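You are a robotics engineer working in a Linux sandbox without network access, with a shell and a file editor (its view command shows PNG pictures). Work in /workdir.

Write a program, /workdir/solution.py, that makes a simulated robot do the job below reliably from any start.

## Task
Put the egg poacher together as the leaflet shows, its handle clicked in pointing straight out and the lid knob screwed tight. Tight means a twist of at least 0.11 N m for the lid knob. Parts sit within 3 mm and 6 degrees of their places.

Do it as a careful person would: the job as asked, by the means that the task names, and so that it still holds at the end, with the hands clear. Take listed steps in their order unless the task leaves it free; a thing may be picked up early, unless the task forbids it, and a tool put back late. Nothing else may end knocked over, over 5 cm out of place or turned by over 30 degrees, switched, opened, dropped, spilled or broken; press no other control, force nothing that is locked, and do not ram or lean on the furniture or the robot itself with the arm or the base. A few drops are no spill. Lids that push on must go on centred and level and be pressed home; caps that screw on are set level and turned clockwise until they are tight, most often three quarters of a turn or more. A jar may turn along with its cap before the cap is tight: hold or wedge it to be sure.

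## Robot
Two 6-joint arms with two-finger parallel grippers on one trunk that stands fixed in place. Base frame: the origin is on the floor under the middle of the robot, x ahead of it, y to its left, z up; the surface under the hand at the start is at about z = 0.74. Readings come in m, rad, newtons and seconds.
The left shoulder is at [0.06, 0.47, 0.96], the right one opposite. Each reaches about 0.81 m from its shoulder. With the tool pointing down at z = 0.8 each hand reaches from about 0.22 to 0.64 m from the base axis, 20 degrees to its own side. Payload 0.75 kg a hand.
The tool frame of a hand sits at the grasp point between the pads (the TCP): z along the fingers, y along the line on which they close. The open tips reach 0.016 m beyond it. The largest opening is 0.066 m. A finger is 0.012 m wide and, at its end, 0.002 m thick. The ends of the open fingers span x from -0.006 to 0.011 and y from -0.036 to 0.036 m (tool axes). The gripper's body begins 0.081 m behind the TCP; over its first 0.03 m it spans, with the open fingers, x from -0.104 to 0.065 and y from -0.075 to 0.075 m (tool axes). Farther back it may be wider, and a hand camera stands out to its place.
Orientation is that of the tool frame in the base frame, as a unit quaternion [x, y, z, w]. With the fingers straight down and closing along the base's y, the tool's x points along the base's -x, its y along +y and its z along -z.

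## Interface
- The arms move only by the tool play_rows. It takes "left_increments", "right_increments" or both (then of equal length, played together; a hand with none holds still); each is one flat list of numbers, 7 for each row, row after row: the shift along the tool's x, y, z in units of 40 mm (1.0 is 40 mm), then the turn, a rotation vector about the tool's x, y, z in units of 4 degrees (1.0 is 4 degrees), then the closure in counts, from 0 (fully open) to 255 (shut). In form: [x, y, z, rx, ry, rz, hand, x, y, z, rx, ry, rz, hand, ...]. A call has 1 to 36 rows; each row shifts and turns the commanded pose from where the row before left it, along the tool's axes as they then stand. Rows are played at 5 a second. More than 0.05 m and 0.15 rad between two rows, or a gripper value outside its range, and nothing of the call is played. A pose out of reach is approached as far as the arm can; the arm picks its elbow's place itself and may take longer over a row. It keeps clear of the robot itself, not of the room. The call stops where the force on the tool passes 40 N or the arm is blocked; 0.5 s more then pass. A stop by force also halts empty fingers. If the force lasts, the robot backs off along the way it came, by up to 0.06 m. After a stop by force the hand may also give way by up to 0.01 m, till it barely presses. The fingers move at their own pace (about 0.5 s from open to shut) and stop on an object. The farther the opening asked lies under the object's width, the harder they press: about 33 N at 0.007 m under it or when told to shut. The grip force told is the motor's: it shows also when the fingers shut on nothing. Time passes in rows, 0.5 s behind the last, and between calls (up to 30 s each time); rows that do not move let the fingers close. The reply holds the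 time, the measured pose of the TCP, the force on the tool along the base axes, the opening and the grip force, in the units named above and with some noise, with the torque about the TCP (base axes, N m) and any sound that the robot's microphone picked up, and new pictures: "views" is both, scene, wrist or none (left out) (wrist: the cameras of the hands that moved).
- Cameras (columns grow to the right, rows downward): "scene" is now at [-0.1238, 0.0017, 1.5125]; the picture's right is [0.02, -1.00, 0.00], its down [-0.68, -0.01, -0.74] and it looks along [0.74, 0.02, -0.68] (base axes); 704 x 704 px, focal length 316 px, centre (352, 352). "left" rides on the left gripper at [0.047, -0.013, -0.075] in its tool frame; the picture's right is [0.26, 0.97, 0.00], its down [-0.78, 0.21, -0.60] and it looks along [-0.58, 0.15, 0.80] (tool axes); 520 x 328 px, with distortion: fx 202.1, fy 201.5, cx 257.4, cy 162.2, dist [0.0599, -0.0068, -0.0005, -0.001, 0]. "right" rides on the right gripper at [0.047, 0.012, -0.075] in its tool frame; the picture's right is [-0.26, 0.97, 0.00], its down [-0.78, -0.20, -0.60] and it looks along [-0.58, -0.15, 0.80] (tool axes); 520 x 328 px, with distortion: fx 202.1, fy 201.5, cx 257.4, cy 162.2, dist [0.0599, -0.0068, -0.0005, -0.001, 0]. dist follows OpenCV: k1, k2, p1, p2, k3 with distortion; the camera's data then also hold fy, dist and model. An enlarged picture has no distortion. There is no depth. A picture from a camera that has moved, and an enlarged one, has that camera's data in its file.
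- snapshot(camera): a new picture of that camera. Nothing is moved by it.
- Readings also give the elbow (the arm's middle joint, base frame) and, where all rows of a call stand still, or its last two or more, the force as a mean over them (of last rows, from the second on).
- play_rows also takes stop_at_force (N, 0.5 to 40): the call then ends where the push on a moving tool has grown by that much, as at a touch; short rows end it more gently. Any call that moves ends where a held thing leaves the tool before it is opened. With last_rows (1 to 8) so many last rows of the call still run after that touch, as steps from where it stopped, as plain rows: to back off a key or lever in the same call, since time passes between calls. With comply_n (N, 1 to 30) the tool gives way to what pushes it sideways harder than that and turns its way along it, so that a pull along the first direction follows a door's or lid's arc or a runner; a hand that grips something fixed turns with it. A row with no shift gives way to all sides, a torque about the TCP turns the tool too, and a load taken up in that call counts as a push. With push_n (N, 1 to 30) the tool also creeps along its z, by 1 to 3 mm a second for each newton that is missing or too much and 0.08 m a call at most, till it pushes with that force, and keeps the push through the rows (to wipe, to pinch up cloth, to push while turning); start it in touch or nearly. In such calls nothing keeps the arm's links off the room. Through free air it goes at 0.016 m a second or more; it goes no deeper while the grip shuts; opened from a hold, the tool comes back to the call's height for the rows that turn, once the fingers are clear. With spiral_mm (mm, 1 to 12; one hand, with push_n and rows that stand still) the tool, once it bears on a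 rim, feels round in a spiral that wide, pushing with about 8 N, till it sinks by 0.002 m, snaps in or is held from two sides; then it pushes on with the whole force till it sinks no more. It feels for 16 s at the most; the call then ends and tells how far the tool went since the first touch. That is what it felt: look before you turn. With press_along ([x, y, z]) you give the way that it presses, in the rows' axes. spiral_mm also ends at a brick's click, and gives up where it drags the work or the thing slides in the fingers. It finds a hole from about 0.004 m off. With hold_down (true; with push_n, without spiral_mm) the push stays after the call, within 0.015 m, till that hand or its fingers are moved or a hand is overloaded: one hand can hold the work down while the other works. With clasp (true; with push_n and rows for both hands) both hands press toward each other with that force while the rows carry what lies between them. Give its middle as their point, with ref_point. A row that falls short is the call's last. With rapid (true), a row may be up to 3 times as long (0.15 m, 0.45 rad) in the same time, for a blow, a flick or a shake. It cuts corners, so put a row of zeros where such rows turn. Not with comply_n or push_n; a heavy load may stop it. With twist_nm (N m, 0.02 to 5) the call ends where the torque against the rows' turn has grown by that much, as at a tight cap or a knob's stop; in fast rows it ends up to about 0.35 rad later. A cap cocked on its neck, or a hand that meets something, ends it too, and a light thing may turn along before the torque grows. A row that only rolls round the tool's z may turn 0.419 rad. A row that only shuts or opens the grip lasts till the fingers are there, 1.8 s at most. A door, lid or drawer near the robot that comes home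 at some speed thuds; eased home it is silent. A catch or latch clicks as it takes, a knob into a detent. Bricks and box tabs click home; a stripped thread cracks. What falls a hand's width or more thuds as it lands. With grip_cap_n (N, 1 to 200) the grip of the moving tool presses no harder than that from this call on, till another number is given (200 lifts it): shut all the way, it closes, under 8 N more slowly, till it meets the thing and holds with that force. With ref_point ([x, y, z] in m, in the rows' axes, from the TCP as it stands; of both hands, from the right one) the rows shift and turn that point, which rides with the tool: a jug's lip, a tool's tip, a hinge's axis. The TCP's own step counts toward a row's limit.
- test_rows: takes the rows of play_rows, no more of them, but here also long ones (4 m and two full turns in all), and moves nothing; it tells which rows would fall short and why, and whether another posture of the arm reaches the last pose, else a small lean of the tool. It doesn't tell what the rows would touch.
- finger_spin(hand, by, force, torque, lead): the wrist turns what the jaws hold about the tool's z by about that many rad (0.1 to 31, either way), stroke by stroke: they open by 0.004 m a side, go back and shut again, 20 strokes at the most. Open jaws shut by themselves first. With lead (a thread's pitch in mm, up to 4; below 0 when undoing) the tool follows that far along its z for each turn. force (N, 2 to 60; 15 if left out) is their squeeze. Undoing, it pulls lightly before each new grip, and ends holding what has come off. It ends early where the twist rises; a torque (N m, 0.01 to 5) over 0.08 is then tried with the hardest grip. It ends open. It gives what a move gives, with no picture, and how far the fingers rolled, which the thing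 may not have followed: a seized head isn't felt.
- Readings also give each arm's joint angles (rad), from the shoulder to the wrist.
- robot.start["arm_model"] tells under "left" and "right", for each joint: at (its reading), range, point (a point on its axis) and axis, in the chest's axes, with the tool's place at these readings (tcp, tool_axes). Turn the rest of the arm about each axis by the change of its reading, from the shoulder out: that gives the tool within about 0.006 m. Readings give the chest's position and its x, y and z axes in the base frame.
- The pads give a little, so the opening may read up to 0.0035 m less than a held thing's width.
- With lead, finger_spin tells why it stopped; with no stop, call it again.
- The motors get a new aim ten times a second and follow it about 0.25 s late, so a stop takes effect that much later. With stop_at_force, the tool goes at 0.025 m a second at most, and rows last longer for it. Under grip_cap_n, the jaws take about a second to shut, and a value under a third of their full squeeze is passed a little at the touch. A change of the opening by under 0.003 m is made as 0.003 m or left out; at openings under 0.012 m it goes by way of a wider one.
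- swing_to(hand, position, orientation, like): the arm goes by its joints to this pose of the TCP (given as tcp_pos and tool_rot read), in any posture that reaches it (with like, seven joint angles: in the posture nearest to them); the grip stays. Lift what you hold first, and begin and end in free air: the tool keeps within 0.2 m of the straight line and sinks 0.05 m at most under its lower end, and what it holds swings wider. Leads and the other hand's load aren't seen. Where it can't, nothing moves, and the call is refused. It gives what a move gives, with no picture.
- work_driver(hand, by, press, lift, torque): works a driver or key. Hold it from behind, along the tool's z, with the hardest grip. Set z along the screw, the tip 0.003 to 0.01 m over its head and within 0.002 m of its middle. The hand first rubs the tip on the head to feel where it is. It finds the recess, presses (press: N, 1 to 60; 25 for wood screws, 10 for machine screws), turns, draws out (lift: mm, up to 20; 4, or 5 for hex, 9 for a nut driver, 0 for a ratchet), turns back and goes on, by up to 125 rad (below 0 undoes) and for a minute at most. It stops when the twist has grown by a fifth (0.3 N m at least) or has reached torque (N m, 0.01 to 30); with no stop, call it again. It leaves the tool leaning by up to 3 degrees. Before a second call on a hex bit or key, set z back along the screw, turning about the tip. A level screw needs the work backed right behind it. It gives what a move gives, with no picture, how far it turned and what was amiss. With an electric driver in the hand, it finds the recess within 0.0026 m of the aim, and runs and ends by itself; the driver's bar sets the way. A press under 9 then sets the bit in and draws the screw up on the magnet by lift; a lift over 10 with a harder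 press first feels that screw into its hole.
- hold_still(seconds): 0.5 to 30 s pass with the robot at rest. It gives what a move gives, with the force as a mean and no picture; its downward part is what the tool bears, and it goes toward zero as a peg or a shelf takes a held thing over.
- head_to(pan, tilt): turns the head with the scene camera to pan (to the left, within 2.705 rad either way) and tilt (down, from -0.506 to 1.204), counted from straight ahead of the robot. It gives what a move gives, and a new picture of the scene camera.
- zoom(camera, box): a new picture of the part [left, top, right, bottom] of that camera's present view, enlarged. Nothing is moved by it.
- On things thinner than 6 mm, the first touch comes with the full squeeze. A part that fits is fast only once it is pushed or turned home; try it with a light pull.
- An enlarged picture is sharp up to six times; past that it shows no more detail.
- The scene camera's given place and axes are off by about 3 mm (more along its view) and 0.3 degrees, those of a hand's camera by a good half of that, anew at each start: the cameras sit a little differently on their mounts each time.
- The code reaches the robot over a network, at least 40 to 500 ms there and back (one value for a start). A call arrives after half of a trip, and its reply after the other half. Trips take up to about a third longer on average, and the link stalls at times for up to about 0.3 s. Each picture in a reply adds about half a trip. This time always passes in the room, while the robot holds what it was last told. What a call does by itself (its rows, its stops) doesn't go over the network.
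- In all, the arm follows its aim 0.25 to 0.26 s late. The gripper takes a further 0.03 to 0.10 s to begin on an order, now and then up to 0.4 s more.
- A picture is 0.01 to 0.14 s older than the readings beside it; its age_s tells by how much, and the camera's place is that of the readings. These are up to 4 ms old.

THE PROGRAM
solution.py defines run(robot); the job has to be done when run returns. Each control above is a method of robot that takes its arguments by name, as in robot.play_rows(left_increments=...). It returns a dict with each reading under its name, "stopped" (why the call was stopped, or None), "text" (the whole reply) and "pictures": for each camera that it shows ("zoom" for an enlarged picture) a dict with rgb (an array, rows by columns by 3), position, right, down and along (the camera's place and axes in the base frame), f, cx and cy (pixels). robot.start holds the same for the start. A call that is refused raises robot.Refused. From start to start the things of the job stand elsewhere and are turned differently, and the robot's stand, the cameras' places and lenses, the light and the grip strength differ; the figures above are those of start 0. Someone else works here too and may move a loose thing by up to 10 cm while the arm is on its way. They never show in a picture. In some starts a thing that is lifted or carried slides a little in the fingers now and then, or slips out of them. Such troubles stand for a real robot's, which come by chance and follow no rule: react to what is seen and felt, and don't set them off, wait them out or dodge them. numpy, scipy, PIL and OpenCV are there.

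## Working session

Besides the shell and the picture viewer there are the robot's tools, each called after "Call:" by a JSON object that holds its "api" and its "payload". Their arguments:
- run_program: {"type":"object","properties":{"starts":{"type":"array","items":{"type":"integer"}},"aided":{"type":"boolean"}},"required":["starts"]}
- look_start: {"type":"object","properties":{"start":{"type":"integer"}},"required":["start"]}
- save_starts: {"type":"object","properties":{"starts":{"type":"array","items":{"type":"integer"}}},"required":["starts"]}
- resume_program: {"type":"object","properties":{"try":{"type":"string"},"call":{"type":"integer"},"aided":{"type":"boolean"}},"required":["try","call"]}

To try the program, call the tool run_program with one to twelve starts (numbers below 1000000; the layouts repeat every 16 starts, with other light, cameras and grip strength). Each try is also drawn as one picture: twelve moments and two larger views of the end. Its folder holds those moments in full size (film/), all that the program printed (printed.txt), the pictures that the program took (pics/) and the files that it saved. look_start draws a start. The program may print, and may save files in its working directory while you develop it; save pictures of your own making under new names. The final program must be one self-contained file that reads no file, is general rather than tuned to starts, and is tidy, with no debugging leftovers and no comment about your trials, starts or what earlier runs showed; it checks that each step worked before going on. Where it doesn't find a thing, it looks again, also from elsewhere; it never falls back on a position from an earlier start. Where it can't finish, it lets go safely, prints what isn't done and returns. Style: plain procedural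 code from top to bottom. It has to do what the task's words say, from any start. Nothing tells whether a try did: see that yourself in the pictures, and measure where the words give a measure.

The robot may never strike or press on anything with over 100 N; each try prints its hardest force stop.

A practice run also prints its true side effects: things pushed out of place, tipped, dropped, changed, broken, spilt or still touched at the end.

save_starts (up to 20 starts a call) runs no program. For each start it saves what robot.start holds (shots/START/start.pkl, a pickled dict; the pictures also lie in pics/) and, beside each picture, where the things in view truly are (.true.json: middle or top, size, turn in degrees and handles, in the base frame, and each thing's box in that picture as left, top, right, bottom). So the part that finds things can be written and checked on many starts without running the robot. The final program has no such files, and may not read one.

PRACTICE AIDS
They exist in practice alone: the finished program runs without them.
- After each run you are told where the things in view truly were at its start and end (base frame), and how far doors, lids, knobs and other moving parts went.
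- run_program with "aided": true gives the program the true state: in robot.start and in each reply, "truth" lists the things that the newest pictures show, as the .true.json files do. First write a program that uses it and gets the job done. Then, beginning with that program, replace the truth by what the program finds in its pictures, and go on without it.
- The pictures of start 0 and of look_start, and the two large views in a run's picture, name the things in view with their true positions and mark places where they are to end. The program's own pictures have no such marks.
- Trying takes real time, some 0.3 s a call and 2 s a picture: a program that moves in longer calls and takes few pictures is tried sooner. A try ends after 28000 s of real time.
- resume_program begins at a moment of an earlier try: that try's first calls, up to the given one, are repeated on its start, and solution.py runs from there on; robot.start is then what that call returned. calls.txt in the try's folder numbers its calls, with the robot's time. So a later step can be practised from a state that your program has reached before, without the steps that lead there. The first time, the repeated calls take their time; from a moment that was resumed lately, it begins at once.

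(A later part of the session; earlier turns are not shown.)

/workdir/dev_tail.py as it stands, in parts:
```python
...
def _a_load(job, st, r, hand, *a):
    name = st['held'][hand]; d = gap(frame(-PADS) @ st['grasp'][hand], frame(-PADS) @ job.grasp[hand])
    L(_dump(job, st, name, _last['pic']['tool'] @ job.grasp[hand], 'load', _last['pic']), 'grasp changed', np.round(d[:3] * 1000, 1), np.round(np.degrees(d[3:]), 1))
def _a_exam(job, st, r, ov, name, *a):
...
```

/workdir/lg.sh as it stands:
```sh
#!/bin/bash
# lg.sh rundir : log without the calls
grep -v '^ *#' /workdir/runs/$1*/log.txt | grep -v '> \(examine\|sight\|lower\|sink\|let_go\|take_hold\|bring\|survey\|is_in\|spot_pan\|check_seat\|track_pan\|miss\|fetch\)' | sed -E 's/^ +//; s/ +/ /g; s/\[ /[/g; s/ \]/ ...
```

```bash
cd /workdir; ./lg.sh 024_start9 140 | sed -n 11,135p | grep -v "_see_\|^short" | sed -E 's/ score//; s/grasp changed//'
```

```text
> shift cup 4 
012_load_cup4 0.83  [-1.7 -0.2 -0.6] [0.3 -0.3 0.]
> set_down right [298. -132. 740.] yaw -165.0 ax [0. 0.]
013_load_cup4 0.83  [0.2 -0. 0.1] [0.1 0.3 -0.1]
STATE 48 real 90s
014_exam_pan 0.70 [586.3 -122.2 757.9] yaw -89.6 0.70
015_exam_cup4 0.86 [293.9 -124.8 745.] yaw -164.8 ax [0.1 0.] 0.86
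> draw_pan [466.3 -138.2 757.9] yaw -89.6 ax [0. 0.]
STATE 74 real 153s
018_exam_pan 0.70 [455.1 -130.9 757.5] yaw -90.9 0.69
> click_in_handle
> put_on handle
023_load_handle 0.78  [-2.6 -0.1 -0.1] [0. -1.5 0.6]
024_spot_pan 0.71 0.71 [0.1 0.1 0.]
025_load_handle 0.81  [0.5 -0.1 -0.3] [0. 0.7 0.4]
off seat True [-0.8 1. 2.2 0.3 -0.2 -0.1]
off seat True [-0.8 1. 2.2 0.3 -0.2 -0.1]
STATE 124 real 242s
pan [454.2 -131.5 757.5] yaw -90.6 0.66 
026_sits_handle 0.73 True [-0. -0.4 -0. 0.2 -0.9 0.5]
> shift insert
029_load_insert 0.78  [0.2 0.2 0.] [-0. -1.7 0.6]
> set_down left [514. 92. 752.] yaw -15.0 ax [0. 0.]
030_load_insert 0.83  [-0. 0.1 0.] [0.1 -0. 0.]
STATE 163 real 304s
pan [454.5 -131.4 757.4] yaw -90.7 0.67 
031_sits_handle 0.75 True [0.1 0.8 -0. 0.6 -0.1 1.]
032_exam_insert 0.90 [511.9 91.7 758.3] yaw -13.6 ax [0. -0.1] 0.90
> put_on insert
037_load_insert 0.85  [-1.1 0. -0.] [0.1 -1.4 0.3]
038_spot_pan 0.57 0.64 [-0.2 -0.1 0.]
039_load_insert 0.86  [0. -0. 0.1] [-0. -0.1 -0.]
040_load_insert 0.87  [-0.1 -0.1 0.2] [0.5 -0.2 0.]
off seat False [2.4 2.6 17.3 0.6 -1.4 0.1]
041_load_insert 0.51  [-2.3 -0.6 1.4] [0.4 -10.2 -0.1]
off seat False [3.2 3. 12.8 8.6 -6.7 0.3]
042_spot_pan 0.54 0.65 [1.1 0.9 0.]
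miss [4.7 6.6 0.] insert[0.463, -0.129, 0.819]y-93.0t12 pan[0.458, -0.146, 0.781]y-92.0t0
043_load_insert 0.77  [-2. 0.1 1.] [-0.5 -5.5 -1.1]
044_load_insert 0.84  [0.1 0.2 -0.1] [0.2 0.2 0.]
off seat False [-0.5 -3.2 16.4 0.1 -0.5 0.3]
045_load_insert 0.51  [-2.2 -0.8 1.9] [0. -5. 0.1]
off seat False [-1.7 -6.2 9.4 4.9 -4.2 0.7]
046_spot_pan 0.53 0.62 [-1.9 -7.1 0.]
miss [-2.9 1.1 0.] insert[0.459, -0.137, 0.819]y-91.0t12 pan[0.455, -0.154, 0.781]y-90.0t0
047_load_insert 0.58  [-3.5 0.1 -1.6] [-0.1 -9.4 -1.6]
048_load_insert 0.80  [0.7 0.6 -0.] [-0.2 0.1 -0.7]
off seat False [1.7 -7.3 16.9 0.2 -0.3 0.6]
049_load_insert 0.82  [0.1 0.2 -1.5] [0.3 1.2 2.7]
off seat False [4. -17.5 17.1 -0.2 0.2 -1.6]
050_spot_pan 0.54 0.65 [-8.7 -12.6 -0.]
miss [9. -10. 0.] insert[0.468, -0.146, 0.824]y-94.0t0 pan[0.449, -0.16, 0.781]y-88.0t0
051_load_insert 0.80  [-0.7 -0.1 -0.1] [0.3 -2.6 0.3]
052_load_insert 0.83  [-0. 0.1 0.2] [-0.3 0. 0.1]
off seat False [-4.6 -7.6 17. 0.1 -0.1 -0.1]
053_load_insert 0.53  [-1.9 -1.1 0.4] [0.3 -9. 1.3]
off seat False [0.4 -1.4 15.5 7.9 -4.4 -1.]
054_spot_pan 0.53 0.63 [-7.6 -11.7 0.]
miss [0.1 0.7 0.] insert[0.463, -0.132, 0.824]y-94.0t9 pan[0.45, -0.159, 0.781]y-88.0t0
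055_load_insert 0.71  [0.3 0.3 -1.3] [0. 0.9 0.4]
056_load_insert 0.79  [-0.2 0.8 0.3] [-0.7 0.1 0.2]
off seat False [1.2 -1.5 17.6 0.4 0.2 -0.5]
057_load_insert 0.77  [0.2 -0. -2.2] [0.3 0.7 0.3]
off seat False [4.4 -11.4 17.5 0.1 -0.1 -0.4]
058_spot_pan 0.53 0.64 [-7.6 -11.7 0.]
miss [-1.7 -4.3 0.] insert[0.469, -0.141, 0.824]y-93.0t1 pan[0.451, -0.159, 0.781]y-88.0t0
PRINT Mishap: the insert does not go into its seat
> clear_hands
059_load_insert 0.78  [-0.4 -0. -0.1] [0.4 -1.6 0.]
> set_down right [658. -260. 752.] yaw -75.0 ax [0. 0.]
060_load_insert 0.76  [0. 0. 0.1] [0. -0.1 0.]
STATE 309 real 663s
pan [447.3 -143. 757.4] yaw -87.2 0.69 
061_sits_handle 0.72 True [0.6 -0.6 0. -0.1 -0.8 0.6]
062_exam_insert 0.89 [645.1 -252. 757.8] yaw -166.7 ax [0.1 -0.2] 0.89
> put_on insert
067_load_insert 0.77  [-0.7 -0.1 0.1] [-0. -1.6 -0.7]
068_spot_pan 0.56 0.66 [0. -0.1 -0.]
069_load_insert 0.83  [0.1 0.1 -0.] [-0. -0.1 -0.1]
off seat True [-0.1 -0.7 1.2 0.1 -0.2 -0.2]
off seat True [-0.1 -0.7 1.2 0.1 -0.2 -0.2]
STATE 360 real 776s
pan [446.1 -143.6 757.3] yaw -87.2 0.70 
070_sits_insert 0.88 True [0. -0.1 -0. 0.1 0.1 0.1]
> put_on cup 3
075_load_cup3 0.18  [0. 0. 0.] [0. 0. 0.]
```

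```bash
cd /workdir && ls && wc -l src/*.py && ls runs | tail -20
```

```text
__pycache__
build.py
cl.sh
corr.pkl
dev_tail.py
dv.py
ed.py
fl.sh
g1.py
g2.py
g3.py
g4.py
g5.py
g6.py
g7.py
g8.py
g9.py
geo.py
k1.py
k2.py
kin.py
lg.sh
lib.py
main.py
mont.py
ov.py
pics
rs.py
runs
shots
solution.py
src
start0
t1.py
t10.py
t11.py
t12.py
t13.py
t14.py
t2.py
t3.py
t4.py
t5.py
t6.py
t7.py
t8.py
t9.py
tr.py
vis.py
vision.py
x1.py
x2.py
x3.py
x4.py
x5.py
   76 src/a_poses.py
  129 src/b_shapes.py
  162 src/c_pictures.py
  254 src/d_survey.py
  307 src/e_arms.py
  152 src/f_plans.py
   98 src/g_handling.py
  225 src/h_steps.py
 1403 total
016_start0
017_start0
018_start0
019_start0
020_start0
021_start0
022_start1
022_start2
022_start3
022_start4
023_start5
023_start6
024_start1
024_start10
024_start4
024_start5
024_start6
024_start7
024_start8
024_start9
```

```bash
cd /workdir && cat src/a_poses.py src/b_shapes.py src/c_pictures.py
```

```text
"""Puts the egg poacher together: handle, insert, four cups, lid and knob, in the leaflet's order.

The parts are found by fitting their edges to the cameras' pictures. The pan is drawn to where the right hand can work
on it from above, and the left hand passes over what lies out of the right hand's reach. Before each step the table
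is looked over anew, so that whatever has been moved, has slipped or has not gone home is taken up again.
"""
from types import SimpleNamespace

import cv2
import numpy as np
from scipy.spatial import cKDTree
from scipy.spatial.transform import Rotation

MM = 0.001
UP = np.array([0.0, 0.0, 1.0])
TABLE = 0.74
BOARD_TOP = TABLE + 12 * MM
SHOULDER = {"left": np.array([0.06, 0.47, 0.96]), "right": np.array([0.06, -0.47, 0.96])}


# ---------------------------------------------------------------- poses

def unit(v):
    return v / np.maximum(np.linalg.norm(v, axis=-1, keepdims=True), 1e-12)


def frame(position=(0, 0, 0), rotvec=(0, 0, 0)):
    T = np.eye(4)
    T[:3, :3] = Rotation.from_rotvec(rotvec).as_matrix()
    T[:3, 3] = position
    return T


def spin(degrees, axis=UP):
    return frame(rotvec=np.radians(degrees) * np.asarray(axis))


def heading(degrees):
    return np.array([np.cos(np.radians(degrees)), np.sin(np.radians(degrees)), 0.0])


def carry(T, points):
    return np.asarray(points, float) @ T[:3, :3].T + T[:3, 3]


def moved(T, shift=(0, 0, 0), turn=(0, 0, 0)):
    """T shifted, and turned about its own origin, both in the outer axes."""
    out = frame(T[:3, 3] + shift, turn)
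    out[:3, :3] = out[:3, :3] @ T[:3, :3]
    return out


def gap(A, B):
    """The shift and the turn, in one vector, that move A to B."""
    return np.r_[B[:3, 3] - A[:3, 3], Rotation.from_matrix(B[:3, :3] @ A[:3, :3].T).as_rotvec()]


def within(outer, T):
    """T as seen from the frame outer."""
    return np.linalg.solve(outer, T)


def yaw_of(T):
    return np.degrees(np.arctan2(T[..., 1, 0] - T[..., 0, 1], T[..., 0, 0] + T[..., 1, 1]))


def tilt_of(T):
    return np.degrees(np.arccos(np.clip(T[..., 2, 2], -1, 1)))


def levelled(T):
    return frame(T[:3, 3]) @ spin(yaw_of(T))


def wrap(degrees, period=360):
    return (degrees + period / 2) % period - period / 2


# ---------------------------------------------------------------- shapes

def chain(corners, pitch):
    """Points along a chain of straight edges, each with its tangent."""
    out = []
    for a, b in zip(np.array(corners[:-1], float), np.array(corners[1:], float)):
        n = int(np.clip(1.5 * np.linalg.norm(b - a) / pitch, 2, 40))
        out += [np.r_[a + (b - a) * (k + 1) / (n + 1), unit(b - a)] for k in range(n)]
    return np.array(out)


def shape(rings=(), walls=(), loops=(), rounded=(), rounding=3.0, dents=1.2, profile=(), bores=(), boxes=(), posts=(),
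          pitch=3.0, period=0):
    """A part's edges, in mm: rings (x, y, z, r), outlines of cones (r0, z0, r1, z1) round its axis, chains of sharp
    edges, and chains of rounded ones, which show only as the outline, with dents of so much. The turned profile, less
    its bores (x, y, r), and the boxes hide edges. The posts (x, y, top, r) are the room that the part takes up.
    It looks the same after a turn by period degrees (0: by any)."""
    sharp, round_edges = [chain(loop, pitch) for loop in loops], [chain(loop, pitch) for loop in rounded]
    for x, y, z, r in rings:
        a = np.linspace(0, 2 * np.pi, int(np.clip(2 * np.pi * r / pitch, 24, 120)), endpoint=False)
        sharp.append(np.c_[x + r * np.cos(a), y + r * np.sin(a), 0 * a + z, -np.sin(a), np.cos(a), 0 * a])
    cones = [(r0 + (r1 - r0) * t, z0 + (z1 - z0) * t, r1 - r0, z1 - z0)
             for r0, z0, r1, z1 in walls for t in np.linspace(0.15, 0.85, 5)]
    solid = np.zeros((400, 480), np.uint8)
    if len(profile):
        cv2.fillPoly(solid, [np.round(np.array(profile) * 4 + [0, 160]).astype(np.int32)], 1)
        solid = cv2.erode(solid, np.ones((5, 5), np.uint8))
    points = np.vstack(sharp + round_edges)[:, :3] * MM
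    return SimpleNamespace(sharp=np.vstack(sharp) * MM, rods=np.vstack(round_edges + [np.zeros((0, 6))]) * MM,
                           cones=np.array(cones, float).reshape(-1, 4) * MM, solid=solid, period=period,
                           rounding=rounding * MM, dents=dents * MM,
                           bores=np.array(bores, float).reshape(-1, 3) * MM,
                           boxes=np.array(boxes, float).reshape(-1, 2, 3) * MM, posts=np.array(posts, float) * MM,
                           points=points, middle=(points.min(0) + points.max(0)) / 2,
                           radius=np.ptp(points, axis=0).max() / 2)


def hidden(part, points, eye):
    """Which points (in the part's frame) the part's solid hides from the eye."""
    way = unit(eye - points)
    out = np.zeros(len(points), bool)
    if part.solid.any():
        ray = points[:, None] + way[:, None] * np.r_[1.5:30:1.0, 30:2000 * part.radius + 20:2.0][:, None] * MM
        r = np.clip(np.hypot(ray[..., 0], ray[..., 1]) * 4000, 0, 479).astype(int)
        z = np.clip(ray[..., 2] * 4000 + 160, 0, 399).astype(int)
        inside = part.solid[z, r] > 0
        for x, y, radius in part.bores:
            inside &= np.hypot(ray[..., 0] - x, ray[..., 1] - y) > radius + 0.5 * MM
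        out |= inside.any(1)
    for low, high in part.boxes:
        a, b = (low + 0.4 * MM - points) / (way + 1e-12), (high - 0.4 * MM - points) / (way + 1e-12)
        out |= np.maximum(np.minimum(a, b).max(1), 0) < np.maximum(a, b).min(1)
    return out


def covered(covers, points, eye):
    """Which points are hidden from the eye by any of some parts, each given with its pose."""
    out = np.zeros(len(points), bool)
    for part, T in covers:
        out |= hidden(part, carry(np.linalg.inv(T), points), carry(np.linalg.inv(T), eye))
    return out


def edges_seen(part, eye):
    """Points and tangents of the edges and outlines that show from the eye (all in the part's frame)."""
    r, z, dr, dz = part.cones.T
    cosine = (dz * r + dr * (eye[2] - z)) / (dz * np.hypot(eye[0], eye[1]) + 1e-12)
    ok = np.abs(cosine) < 0.98
    r, z, dr, dz = (np.tile(v[ok], 2) for v in (r, z, dr, dz))
    a = np.arctan2(eye[1], eye[0]) + np.r_[np.arccos(cosine[ok]), -np.arccos(cosine[ok])]
    rods = np.vstack([part.rods, part.rods * [1, 1, 1, -1, -1, -1]])
    aside = unit(np.cross(rods[:, 3:], eye - rods[:, :3]))
    outermost = (aside @ part.rods[:, :3].T).max(1, initial=-1) < (aside * rods[:, :3]).sum(1) + part.dents
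    edges = np.vstack([part.sharp, (rods + np.c_[part.rounding * aside, 0 * aside])[outermost],
                       np.c_[r * np.cos(a), r * np.sin(a), z, dr * np.cos(a), dr * np.sin(a), dz]])
    points, tangents = edges[:, :3], unit(edges[:, 3:])
    show = ~hidden(part, points, eye)
    return points[show], tangents[show]


# Each part's frame has its origin at the middle of its underside (the handle's: of its peg's) and z up.
# x points to the pan's lug, along the handle, to a cup's tab and between two holes of the insert.
# The board's origin is the middle of its top, and its posts are the handle's rests.
HOLES = [52 * heading(a)[:2] for a in (45, 135, 225, 315)]
HANDLE_PLAN = [(-8, -6.95), (135.9, -10.45), (144, -2.2), (144, 2.2), (135.9, 10.45), (-8, 6.95), (-8, -6.95)]
BOARD = shape(loops=[[(-160, -430, 0), (160, -430, 0), (160, 430, 0), (-160, 430, 0), (-160, -430, 0)],
                     [(-160, -430, -12), (-160, 430, -12)]],
              posts=[(x, y, 20, 12) for x in (-138, -125, -112) for y in (-233, -317)])
PAN = shape(rings=[(0, 0, 58, 101.5), (0, 0, 58, 98.5), (0, 0, 42.5, 92.3), (0, 0, 3, 86), (0, 0, 40.5, 101.5),
                   (117.3, 0, 35, 7.2)],
            loops=[[(101, -11.7, z), (128, -11.7, z), (128, 11.7, z), (101, 11.7, z)] for z in (34.7, 21.3)],
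            profile=[(0, 0), (88, 0), (96, 11), (96, 38), (101.5, 40.5), (101.5, 58), (98.5, 58), (98.5, 42.5),
                     (92.3, 42.5), (92.3, 10), (86, 3), (0, 3)],
            boxes=[[(100, -12, 21), (128, 12, 35)]], posts=[(0, 0, 58, 102), (116, 0, 35, 16)], period=360)
LUG = SimpleNamespace(**{**vars(PAN), "sharp": PAN.sharp[PAN.sharp[:, 0] > 103 * MM]})
HANDLE = shape(rings=[(18, 0, 32.3, 6.05)] * 2 + [(0, 0, 0, 6.1)], walls=[(6.1, 1, 6.1, 12)],
               rounded=[[(x, y, z) for x, y in HANDLE_PLAN] for z in (15, 27.3)]
               + [[(x, y, 15), (x, y, 27.3)] for x, y in HANDLE_PLAN[:-1]],
               profile=[(0, 0), (6, 0), (6, 12), (0, 12)], boxes=[[(-10, -9.3, 12.2), (138, 9.3, 30)]],
               posts=[(x, 0, 32, 15) for x in range(0, 140, 19)], pitch=2.5, period=360)
INSERT = shape(rings=[(x, y, z, r) for x, y, r in [(0, 0, 97)] + [(*h, 28.5) for h in HOLES] for z in (0, 3)]
               + [(0, 0, 28.5, 8.5), (0, 0, 11, 8.7)], walls=[(9, 11, 9, 28)],
               profile=[(0, 0), (97, 0), (97, 3), (4, 3), (4, 11), (9, 11), (9, 29), (0, 29)],
               bores=[(*h, 28.5) for h in HOLES], posts=[(0, 0, 3, 97), (0, 0, 29, 9)], pitch=4.5, period=90)
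CUP = shape(rings=[(0, 0, 27, 31.5), (0, 0, 27, 25.7), (0, 0, 2, 20), (0, 0, 10, 24.8)],
            loops=[[(r, -8, 27), (r, -8, 43.7), (r, 8, 43.7), (r, 8, 27)] for r in (27.2, 30.4)],
            profile=[(0, 0), (18, 0), (24.8, 10), (27, 25), (31.5, 25), (31.5, 27), (0, 27)],
            boxes=[[(27.2, -8, 27), (30.4, 8, 44)]], posts=[(0, 0, 27, 32), (26, 0, 44, 8)], period=360)
LID = shape(rings=[(0, 0, 7, 102.5), (0, 0, 9, 102.5), (0, 0, 12, 93.9), (0, 0, 66, 2)]
            + [(0, 0, 55, 13), (0, 0, 39.5, 14)] * 2, walls=[(14, 40, 14, 54), (2.9, 55, 2.9, 65)] * 2,
            rounded=[[(*84.5 * heading(a)[:2], 23.7) for a in np.arange(0, 361, 7.5)]], rounding=8, dents=3, pitch=4,
            profile=[(0, 0), (96, 0), (96, 7), (102.5, 7), (102.5, 9), (93.5, 12), (92, 23), (86, 29), (50, 36),
                     (14, 39.5), (14, 55), (3, 55), (3, 66), (0, 66)],
            posts=[(0, 0, 12, 103), (0, 0, 31, 93), (0, 0, 39, 50), (0, 0, 66, 14)])
LOBES = [(19.3 + 0.56 * np.cos(np.radians(12 * a))) * heading(a)[:2] for a in np.arange(0, 361, 7.5)]
KNOB = shape(rings=[(0, 0, 0, 13), (0, 0, 0, 4.3), (0, 0, 27.3, 18.8)], walls=[(21, 14, 21, 26), (13, 0, 13, 7)],
             rounded=[[(*corner, z) for corner in LOBES] for z in (14.35, 24.9)], rounding=1.5, dents=1.9,
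             profile=[(0, 0), (13, 0), (13, 7.5), (20.3, 13), (20.3, 26), (17, 27.6), (0, 28)],
             posts=[(0, 0, 28, 22)], period=30)
CUPS = ("cup 1", "cup 2", "cup 3", "cup 4")
PARTS = {"pan": PAN, "handle": HANDLE, "insert": INSERT, **dict.fromkeys(CUPS, CUP), "lid": LID, "knob": KNOB}

# The fingers, in the tool's frame: the outline of the open tips, and the hull of one finger from its pad outward.
FINGERTIPS = shape(loops=[[(15, 47 * s, -14), (9.2, 33.4 * s, 16), (-1.2, 33.4 * s, 16), (-6.7, 33.4 * s, -14)]
                          for s in (1, -1)], pitch=1.5)
FINGER_HULL = [(-1.5, 0, 16), (9.5, 0, 16), (9.5, 1, 16), (-17, 0, -70), (17, 0, -45), (21, 25, -40), (-17, 25, -40),
               (21, 27, -48), (17, 27, -70), (-17, 27, -70)]


# ---------------------------------------------------------------- pictures

def project(pic, points):
    d = np.asarray(points, float) - pic["position"]
    depth = np.maximum(d @ pic["along"], 0.004)
    x, y = d @ pic["right"] / depth, d @ pic["down"] / depth
    if "dist" in pic:
        k1, k2, p1, p2 = pic["dist"][:4]
        r2 = np.minimum(x * x + y * y, 4.0)
        k = 1 + k1 * r2 + k2 * r2 * r2
        x, y = x * k + 2 * p1 * x * y + p2 * (r2 + 2 * x * x), y * k + p1 * (r2 + 2 * y * y) + 2 * p2 * x * y
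    return np.stack([pic["cx"] + pic["f"] * x, pic["cy"] + pic.get("fy", pic["f"]) * y], -1)


def sample(image, pixels):
    flat = pixels.reshape(-1, pixels.shape[-2], 2).astype(np.float32)
    out = cv2.remap(image, flat, None, cv2.INTER_LINEAR, borderMode=cv2.BORDER_REPLICATE)
    return out.reshape(pixels.shape[:-1] + image.shape[2:])


def prepare(pic):
    """A copy of a picture with what the edge search needs; "free" marks the pixels that may be used."""
    image = 16 * np.sqrt(pic["rgb"].astype(np.float32) + 4)
    soft = cv2.GaussianBlur(image, (0, 0), 1.2)
    gx, gy = cv2.Sobel(soft, -1, 1, 0, scale=1 / 8), cv2.Sobel(soft, -1, 0, 1, scale=1 / 8)
    return {**pic, **{key: np.array(pic[key], float) for key in ("position", "right", "down", "along")},
            "image": cv2.GaussianBlur(image, (0, 0), 0.7),
            "tensor": np.dstack([(gx * gx).sum(2), (gx * gy).sum(2), (gy * gy).sum(2)]),
            "free": np.pad(np.ones(np.subtract(image.shape[:2], 6), np.uint8), 3)}


def usable(pic, pixels):
    rows, columns = pic["free"].shape
    return pic["free"][np.clip(pixels[..., 1], 0, rows - 1).astype(int),
                       np.clip(pixels[..., 0], 0, columns - 1).astype(int)] > 0


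def blot(pic, mask, points):
    """Clears the pixels of a mask that the hull of some points takes up in a picture."""
    points = points[(points - pic["position"]) @ pic["along"] > 0.008]
    if len(points):
        hull = cv2.convexHull(project(pic, points).astype(np.int32))
        cv2.fillPoly(mask, [hull], 0)
        cv2.polylines(mask, [hull], True, 0, 7)


def outline(pic, part, T, covers=()):
    """A part's edge points that should show in a picture: in its own frame, as pixels, and their normals."""
    points, tangents = edges_seen(part, carry(np.linalg.inv(T), pic["position"]))
    world = carry(T, points)
    show = ((world - pic["position"]) @ pic["along"] > 0.02) & ~covered(covers, world, pic["position"])
    pixels = project(pic, world)
    along = unit(project(pic, carry(T, points + 1e-4 * tangents)) - pixels)
    return points[show], pixels[show], along[show][:, ::-1] * [1, -1]


def edge_strength(pic, pixels, normals):
    """From 0 to 1: how clearly edges with these normals run through each set of pixels."""
    xx, xy, yy = np.moveaxis(sample(pic["tensor"], pixels), -1, 0)
    across = xx * normals[..., 0] ** 2 + 2 * xy * normals[..., 0] * normals[..., 1] + yy * normals[..., 1] ** 2
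    g = np.maximum(np.sqrt(np.maximum(across, 0)) - 1.5 * np.sqrt(np.maximum(xx + yy - across, 0)), 0)
    show = usable(pic, pixels)
    return (g / (g + 3.0) * show).sum(-1) / (0.5 * show.sum(-1) + 0.5 * show.shape[-1])


def edge_offsets(pic, pixels, normals, reach):
    """For each pixel, the way along its normal to the best edge within reach, and that edge's clearness."""
    steps = np.arange(-reach - 1.0, reach + 1.01, 0.5)
    line = pixels[:, None] + steps[None, :, None] * normals[:, None]
    side = normals[:, None, ::-1] * [1, -1]
    colours = sum(sample(pic["image"], line + s * side) for s in (-1.2, 0, 1.2)) / 3
    g = np.linalg.norm(colours[:, 2:] - colours[:, :-2], axis=2)
    a, b, c = g[:, :-2], g[:, 1:-1], g[:, 2:]
    at = steps[2:-2]
    clear = b / (b + 5.0) * ((b >= a) & (b > c)) * usable(pic, line[:, 2:-2])
    best = (np.arange(len(g)), np.argmax(clear * np.exp(-(at / reach) ** 2), axis=1))
    fine = 0.25 * (a[best] - c[best]) / np.minimum(a[best] - 2 * b[best] + c[best], -1e-6)
    return at[best[1]] + np.clip(fine, -0.25, 0.25), clear[best]


def loose(shift, tilt, turn, rise=None):
    """A spread of so many mm sideways and up, and degrees of tilt and turn."""
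    return np.diag(np.r_[np.array([shift, shift, shift if rise is None else rise]) * MM,
                         np.radians([tilt, tilt, turn])] ** 2)


def refine(pic, part, T, prior, spread, covers=(), reaches=(6, 4, 3, 2, 2)):
    """Pulls a part's pose onto the picture's edges, held loosely to the prior pose by the 6 x 6 spread.
    The fit holds the pose, its spread, and as its score the share of the edges that the picture bears out."""
    hold = np.linalg.inv(spread)
    for reach in reaches:
        points, pixels, normals = outline(pic, part, T, covers)
        show = usable(pic, pixels)
        if show.sum() < 10:
            return SimpleNamespace(pose=T, spread=spread, score=0.0, borne=0.0)
        points, pixels, normals = points[show], pixels[show], normals[show]
        offsets, clear = edge_offsets(pic, pixels, normals, reach)
        arms = points @ T[:3, :3].T
        rates = np.stack([((project(pic, T[:3, 3] + arms + d) - pixels) * normals).sum(1)
                          for d in 1e-5 * np.eye(3)], 1) / 1e-5
        J = np.c_[rates, np.cross(arms, rates)]
        pull, step = hold @ gap(T, prior), np.zeros(6)
        for _ in range(4):
            w = 0.5 * clear ** 2 / (1 + ((offsets - J @ step) / (0.3 * reach)) ** 2) ** 2
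            firm = J.T @ (J * w[:, None]) + hold
            step = np.linalg.solve(firm, J.T @ (w * offsets) + pull)
        T = moved(T, step[:3], step[3:])
    borne = np.minimum(clear / 0.6, 1) * np.exp(-0.5 * ((offsets - J @ step) / 0.8) ** 2)
    return SimpleNamespace(pose=T, spread=np.linalg.inv(firm), score=borne.sum() / (len(borne) + 4),
                           borne=borne.sum())


def grid(half_x, half_y, stride):
    """Level shifts in rows and columns, up to so far each way."""
    xs, ys = (np.arange(-round(half / stride), round(half / stride) + 1) * stride for half in (half_x, half_y))
    return np.stack(np.meshgrid(xs, ys, [0.0], indexing="ij"), -1)[:, :, 0]


def peaks(score, size, keep):
    """The rows and columns of the highest few local maxima."""
    score = score.astype(np.float32)
    found = np.argwhere(score >= cv2.dilate(score, np.ones((size, size), np.uint8)))
    return sorted(map(tuple, found), key=lambda k: -score[k])[:keep]


def sweep(pic, part, T, half_x, half_y, covers=(), keep=2):
    """The best few places for a part as it slides level by up to so far from T, with their scores."""
    points, _, normals = outline(pic, part, T, covers)
    if len(points) < 10:
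        return []
    pick = slice(None, None, max(1, len(points) // 80))
    world = carry(T, points[pick])
    stride = max(1.8 * np.linalg.norm(world.mean(0) - pic["position"]) / pic["f"], min(half_x / 16, 4 * MM))
    shifts = grid(half_x, half_y, stride)
    score = np.vstack([edge_strength(pic, project(pic, rows[:, :, None] + world), normals[pick])
                       for rows in np.array_split(shifts, 1 + shifts.size // 12000)])
    return [(score[k], moved(T, shifts[k])) for k in peaks(score, 5, keep)]


def locate(pic, part, guesses, radius, spread, covers=(), keep=5):
    """The best fit of a part that lies within radius of one of the guessed poses."""
    starts = sorted(((score, T) for guess in guesses for score, T in sweep(pic, part, guess, radius, radius, covers)),
                    key=lambda start: -start[0])[:keep]
    fits = [refine(pic, part, T, T, spread, covers) for _, T in starts]
    return max(fits + [SimpleNamespace(pose=guesses[0], spread=spread, score=0.0, borne=0.0)], key=lambda fit: fit.score)


def best_turn(pic, part, fit, spread, covers=()):
    """The fit, or a better one with the part turned about its own axis. The pan's turn shows by its lug alone."""
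    if not part.period or part is HANDLE:
        return fit
    mark = LUG if part is PAN else part
    stride = min(np.degrees(2.5 * MM / part.radius), part.period / 12)
    turned = [fit.pose @ spin(a) for a in np.arange(0, part.period, stride)]
    views = [outline(pic, mark, T, covers)[1:] for T in turned]
    score = np.array([edge_strength(pic, *view) * len(view[0]) ** 0.5 if len(view[0]) > 9 else 0 for view in views])
    fits = [fit] + [refine(pic, part, turned[k], turned[k], spread, covers, (4, 3, 2, 2))
                    for k, _ in peaks(score[:, None], 5, 3)]
    marks = [refine(pic, mark, fit.pose, fit.pose, loose(0.3, 0.1, 0.1), covers, (2,)) for fit in fits]
    return fits[np.argmax([seen.score * seen.borne ** 0.5 for seen in marks])]
```

```bash
cd /workdir && cat src/d_survey.py
```

```text
# ---------------------------------------------------------------- looking the table over

WORK_AREA = np.array([0.49, -0.10, BOARD_TOP])
WORK_HALF = (0.305, 0.62)
BASE_PLATE = np.array([(x, y, 0.833) for x in (0.0, 0.185) for y in (-0.62, 0.62)])
FAIR, SURE = 0.5, 0.68


def zoom_on(job, points, margin):
    """An enlarged picture from the scene camera round some points, with a margin in its pixels."""
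    pixels = project(job.scene, points)
    middle, half = (pixels.min(0) + pixels.max(0)) / 2, np.ptp(pixels, axis=0).max() / 2 + margin
    box = [float(v) for v in np.r_[middle - half, middle + half]]
    pic = prepare(job.robot.zoom(camera="scene", box=box)["pictures"]["zoom"])
    blot(pic, pic["free"], BASE_PLATE)
    return pic


def close_up(job, spot, hand=None):
    """The sharpest picture of what lies round a spot, from the scene camera or else from a hand's."""
    if hand:
        return hand_picture(job, hand, spot + grid(0.12, 0.12, 0.12).reshape(-1, 3))
    return zoom_on(job, [spot], 58 * job.scene["f"] / 316)


def find_board(pic):
    """The board's pose, by the step in brightness round its edge."""
    light = np.log(pic["image"][..., 1])
    rim = BOARD.points[BOARD.points[:, 2] == 0]
    inward = -np.sign(rim) * (np.abs(rim) > np.array([159, 429, 1]) * MM) * 6 * MM
    shifts = grid(0.18, 0.25, 4 * MM)
    inner, outer = (sample(light, project(pic, WORK_AREA + shifts[:, :, None] + rim + s * inward)) for s in (1, -1))
    T = frame(WORK_AREA + shifts[peaks(np.clip(inner - outer, -0.05, 0.05).mean(2), 5, 1)[0]])
    return refine(pic, BOARD, T, T, loose(10, 0.05, 2, 0.2))


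def inside_board(job, points):
    """How far points lie inside the board's edge (below zero: outside)."""
    return (np.array([160, 430]) * MM - np.abs(carry(np.linalg.inv(job.board), points)[..., :2])).min(-1)


def surface_under(job, points):
    return np.where(inside_board(job, points) > 0, BOARD_TOP, TABLE)


def support_under(job, name, points):
    """How high a part is borne at some points: by the table, the board, or the pan and what is fitted in it."""
    if name == "pan":
        return surface_under(job, points)
    top = 83 if "lid" in job.seated else 52 if PARTS[name].radius > 50 * MM else 46 if "insert" in job.seated else 3
    over_pan = np.linalg.norm((points - job.places["pan"][:3, 3])[..., :2], axis=-1) < 0.1
    return np.where(over_pan, job.places["pan"][2, 3] + top * MM, surface_under(job, points))


def resting(part, turned, spot, level):
    """The pose of a part, turned so, whose middle is over a spot and whose lowest point is at a level."""
    middle = carry(turned, part.middle)
    lowest = min(carry(turned, np.vstack([part.points, [0, 0, 0]]))[:, 2])
    return moved(turned, [spot[0] - middle[0], spot[1] - middle[1], level - lowest])


def ways_to_lie(part, tumbled):
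    """The ways in which a part may be turned when it stands or leans on the board's edge, or when it has tumbled."""
    if part is HANDLE:
        return [spin(a) @ spin(roll, [1, 0, 0]) for a in range(0, 360, 6)
                for roll in ((90, 180, 270) if tumbled else (0,))]
    if part is CUP:
        tilts = (65, 100, 170) if tumbled else (0, 25)
    elif part is KNOB:
        tilts = (25, 90, 180) if tumbled else (0, 59)
    else:
        tilts = (0,) if part is PAN else (15,) if tumbled else (0, 6.5)
    return [spin(tilt, heading(a)) @ spin(turn) for tilt in tilts for turn in ((0, 10, 20) if part is KNOB else (0,))
            for a in range(0, 360 if tilt % 180 else 1, 30 if tilt > 9 else 45)]


def colour_map(job, pic, part):
    """From 0 to 1: how much each pixel has a cup's yellow, or else the black of the handle and the knob."""
    rgb = cv2.GaussianBlur(pic["rgb"].astype(np.float32), (0, 0), 1) + 2
    board = project(pic, carry(job.board, grid(0.15, 0.42, 0.02)))
    wood = np.median(sample(rgb, board)[usable(pic, board) == usable(pic, board).max()], axis=0)
    red, green, blue = np.moveaxis(rgb / wood, -1, 0)
    if part is CUP:
        return np.clip((0.85 - blue / green) / 0.2, 0, 1)
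    return np.maximum(np.clip((0.36 - red) / 0.1, 0, 1),
                      np.clip((0.75 - red) / 0.15, 0, 1) * np.clip((blue / red - 1.1) / 0.15, 0, 1))


def has_its_colour(job, pic, part, T):
    if part.radius > 90 * MM:
        return True
    inner = project(pic, carry(T, 0.7 * part.points + 0.3 * part.middle))
    show = usable(pic, inner)
    return (sample(colour_map(job, pic, part).astype(np.float32), inner) * show).sum() > 0.45 * show.sum()


def likely_spots(job, pic, name):
    """Where a wide picture suggests a part's middle to be, the likeliest first and other parts' places last."""
    part, free = PARTS[name], pic["free"].copy()
    for other, T in job.places.items():
        if other != name and (part is not CUP or PARTS[other] is CUP):
            blot(pic, free, carry(T, np.vstack([PARTS[other].points, PARTS[other].points * [1, 1, 0]])))
    if name in ("pan", "insert", "lid"):
        found = [start for y in (-2, 0, 2) for start in sweep({**pic, "free": free}, part, frame(
            WORK_AREA + [0, y * WORK_HALF[1] / 3, 0]), WORK_HALF[0], WORK_HALF[1] / 3)]
        on_pan = [job.places["pan"][:3, 3] + 50 * MM * UP] if job.seated else []
        return [T[:3, 3] for _, T in sorted(found, key=lambda start: -start[0])[:3]] + on_pan
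    spots = WORK_AREA + grid(*WORK_HALF, 4 * MM)
    spots[..., 2] = support_under(job, name, spots) + 15 * MM
    colour = colour_map(job, pic, part) * (free if part is CUP else 0.25 * pic["free"] + 0.75 * free)
    plan = sample(colour.astype(np.float32), project(pic, spots))
    score = cv2.GaussianBlur(plan, (0, 0), part.radius / (7 * MM), borderType=cv2.BORDER_CONSTANT)
    if part is KNOB:
        score -= cv2.GaussianBlur(plan, (0, 0), 9, borderType=cv2.BORDER_CONSTANT)
    return [spots[k] for k in peaks(score, 11, 3) if score[k] > 0.05]


def covers_of(job, name, but=()):
    """The other parts near a part, with their poses."""
    return [(PARTS[other], T) for other, T in job.places.items() if other != name and other not in but
            and np.linalg.norm(T[:3, 3] - job.places.get(name, T)[:3, 3]) < 0.3]


def put(job, name, T):
    """Notes a part's place. All that is fitted to the pan goes along with it."""
    job.places[name] = T
    if name == "pan":
        job.places.update({other: T @ seat for other, seat in job.seated.items()})


def assembly(job, pic):
    """The pan and all that is fitted to it as one shape, made of the edges that show from a picture's camera."""
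    eye = carry(np.linalg.inv(job.places["pan"]), pic["position"])
    members, edges = {"pan": np.eye(4), **job.seated}, []
    for name, seat in members.items():
        points, tangents = edges_seen(PARTS[name], carry(np.linalg.inv(seat), eye))
        points, tangents = carry(seat, points), tangents @ seat[:3, :3].T
        covers = [(PARTS[other], T) for other, T in members.items() if other != name]
        edges.append(np.c_[points, tangents][~covered(covers, points, eye)])
    return SimpleNamespace(**{**vars(PAN), "sharp": np.vstack(edges), "solid": np.zeros(1), "boxes": []})


def examine(job, wide, name, spot, hand):
    """The best fit of a part whose middle is about over a spot, however it lies there."""
    part, covers = PARTS[name], covers_of(job, name)
    big = part.radius > 50 * MM
    reach = 0 if big else 15 * MM
    pic, best = close_up(job, spot + part.middle * [0, 0, 1], hand), None
    for tumbled in (False, True):
        rests = 7 * MM if part is HANDLE and not tumbled else 0
        guesses = [resting(part, turned, spot, level + rests) for turned in ways_to_lie(part, tumbled)
                   for level in np.unique(support_under(job, name, spot + grid(reach, reach, 0.015)))]
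        spread = loose(10, 0.05 if part is PAN else 4 if big else 8, 10, 4)
        if big:
            rough = best_turn(wide, part, locate(wide, part, guesses, 25 * MM, spread), spread)
            guesses = [moved(rough.pose, rise * MM * unit(rough.pose[:3, 3] - pic["position"])) for rise in (-8, 0, 8)]
        fit = locate(pic, part, guesses, (5 if big else 15) * MM, spread, covers, 3 if big else 10)
        fit = best_turn(pic, part, fit, spread, covers)
        best = fit if best is None or fit.score > best.score + 0.05 else best
        if best.score > SURE:
            break
    return best


def find(job, wide, name, hand=None):
    """Looks for a loose part in a wide picture and notes its place. Tells whether it was found."""
    taken = [carry(T, PARTS[other].middle) for other, T in job.places.items() if other in CUPS]
    score, place = 0.62 if hand else FAIR, None
    for spot in likely_spots(job, wide, name):
        fit = examine(job, wide, name, spot, hand)
        middle = carry(fit.pose, PARTS[name].middle)
        twin = name in CUPS and any(np.linalg.norm(middle - point) < 20 * MM for point in taken)
        if fit.score > score and not twin and has_its_colour(job, wide, PARTS[name], fit.pose):
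            score, place = fit.score, fit.pose
        if score > (0.62 if name == "pan" else SURE):
            break
    if place is not None:
        job.places[name] = levelled(place) if tilt_of(place) < 1 + 0.2 / PARTS[name].radius else place
    return place is not None


def find_from_elsewhere(job, name):
    """Looks for a part from above with the hands' cameras, from one place after the other."""
    found = False
    for hand, places in (("right", [(0.3, -0.15), (0.5, -0.2), (0.5, -0.5), (0.3, -0.5)]),
                         ("left", [(0.3, 0.15), (0.5, 0.2), (0.4, 0.45)])):
        for x, y in places:
            if not found:
                follow(job, hand, [frame([x, y, 1.03]) @ spin(10, [0, 1, 0]) @ DOWN], 35 * MM)
                found = find(job, hand_picture(job, hand), name, hand)
        park(job, hand)
    return found


def track_pan(job, wide):
    """Finds the pan, with what is fitted to it, round its last place. Tells its close-up."""
    last, spread = job.surveyed["pan"][0], loose(5, 0.05, 3, 0.2)
    for radius, turns in ((20 * MM, range(-6, 7, 3)), (150 * MM, range(-60, 61, 5))):
        put(job, "pan", last)
        rough = locate(wide, assembly(job, wide), [last @ spin(a) for a in turns], radius, spread).pose
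        put(job, "pan", rough)
        pic = close_up(job, carry(rough, [0.04, 0, 0.04]))
        fit = locate(pic, assembly(job, pic), [rough @ spin(a) for a in (-2, 0, 2)], 5 * MM, spread)
        if fit.score > FAIR:
            put(job, "pan", levelled(fit.pose))
            return pic
    raise Mishap("the pan is not to be seen")


def check_seat(job, pic, name):
    """Measures how a fitted part lies. If that is not as the leaflet shows, it counts as loose again, unless it is
    fast or has been laid in three times; then it is noted as doubtful."""
    part = PARTS[name]
    fit = locate(pic, part, [job.places[name]], 5 * MM, loose(3, 3, 4, 0.3), covers_of(job, name))
    error = min((gap(seat, fit.pose) for seat in seats(job, name)), key=lambda e: np.linalg.norm(e * np.repeat([100, 1], 3)))
    turn = abs(np.degrees(error[5])) if part.period > 30 else 0
    level = tilt_of(fit.pose) < (1.5 if part.radius > 90 * MM else 5)
    job.doubted.discard(name)
    if fit.score > 0.4 and np.linalg.norm(error[:3]) < 3.5 * MM and turn < 4.5 and level:
        job.places[name] = levelled(fit.pose)
        job.seated[name] = within(job.places["pan"], job.places[name])
    elif name in ("handle", "knob") or job.tries[name] >= 3:
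        job.doubted.add(name)
    else:
        del job.seated[name], job.places[name]
        if fit.score > FAIR:
            job.places[name] = fit.pose


def clearness(pic, name, T):
    return edge_strength(pic, *outline(pic, PARTS[name], T)[1:])


def survey(job):
    """Parks the hands, checks the parts that were fitted last, and brings the places of all parts up to date.
    A part that the hand has missed twice running is looked for from elsewhere first."""
    for hand in SHOULDER:
        park(job, hand)
    wide = zoom_on(job, WORK_AREA + np.array([-1, 1])[:, None] * [0.26, WORK_HALF[1], 0], 0)
    job.board = find_board(wide).pose
    job.places = {name: T for name, (T, clear) in job.surveyed.items()
                  if name not in ("pan", *job.touched, *job.seated) and clearness(wide, name, T) > 0.8 * clear}
    if job.seated:
        pic, last = track_pan(job, wide), list(job.seated)[-1]
        for name in [name for name in job.seated if PARTS[name] is PARTS[last]]:
            check_seat(job, pic, name)
    for name in ("pan", "insert", "lid", "handle", *CUPS, "knob"):
        if not (name in job.places or job.misses[name] % 3 == 2 and find_from_elsewhere(job, name)
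                or find(job, wide, name) or find_from_elsewhere(job, name)):
            raise Mishap(f"the {name} is not to be seen")
        job.surveyed[name] = job.places[name], clearness(wide, name, job.places[name])
        job.touched.discard(name)
```

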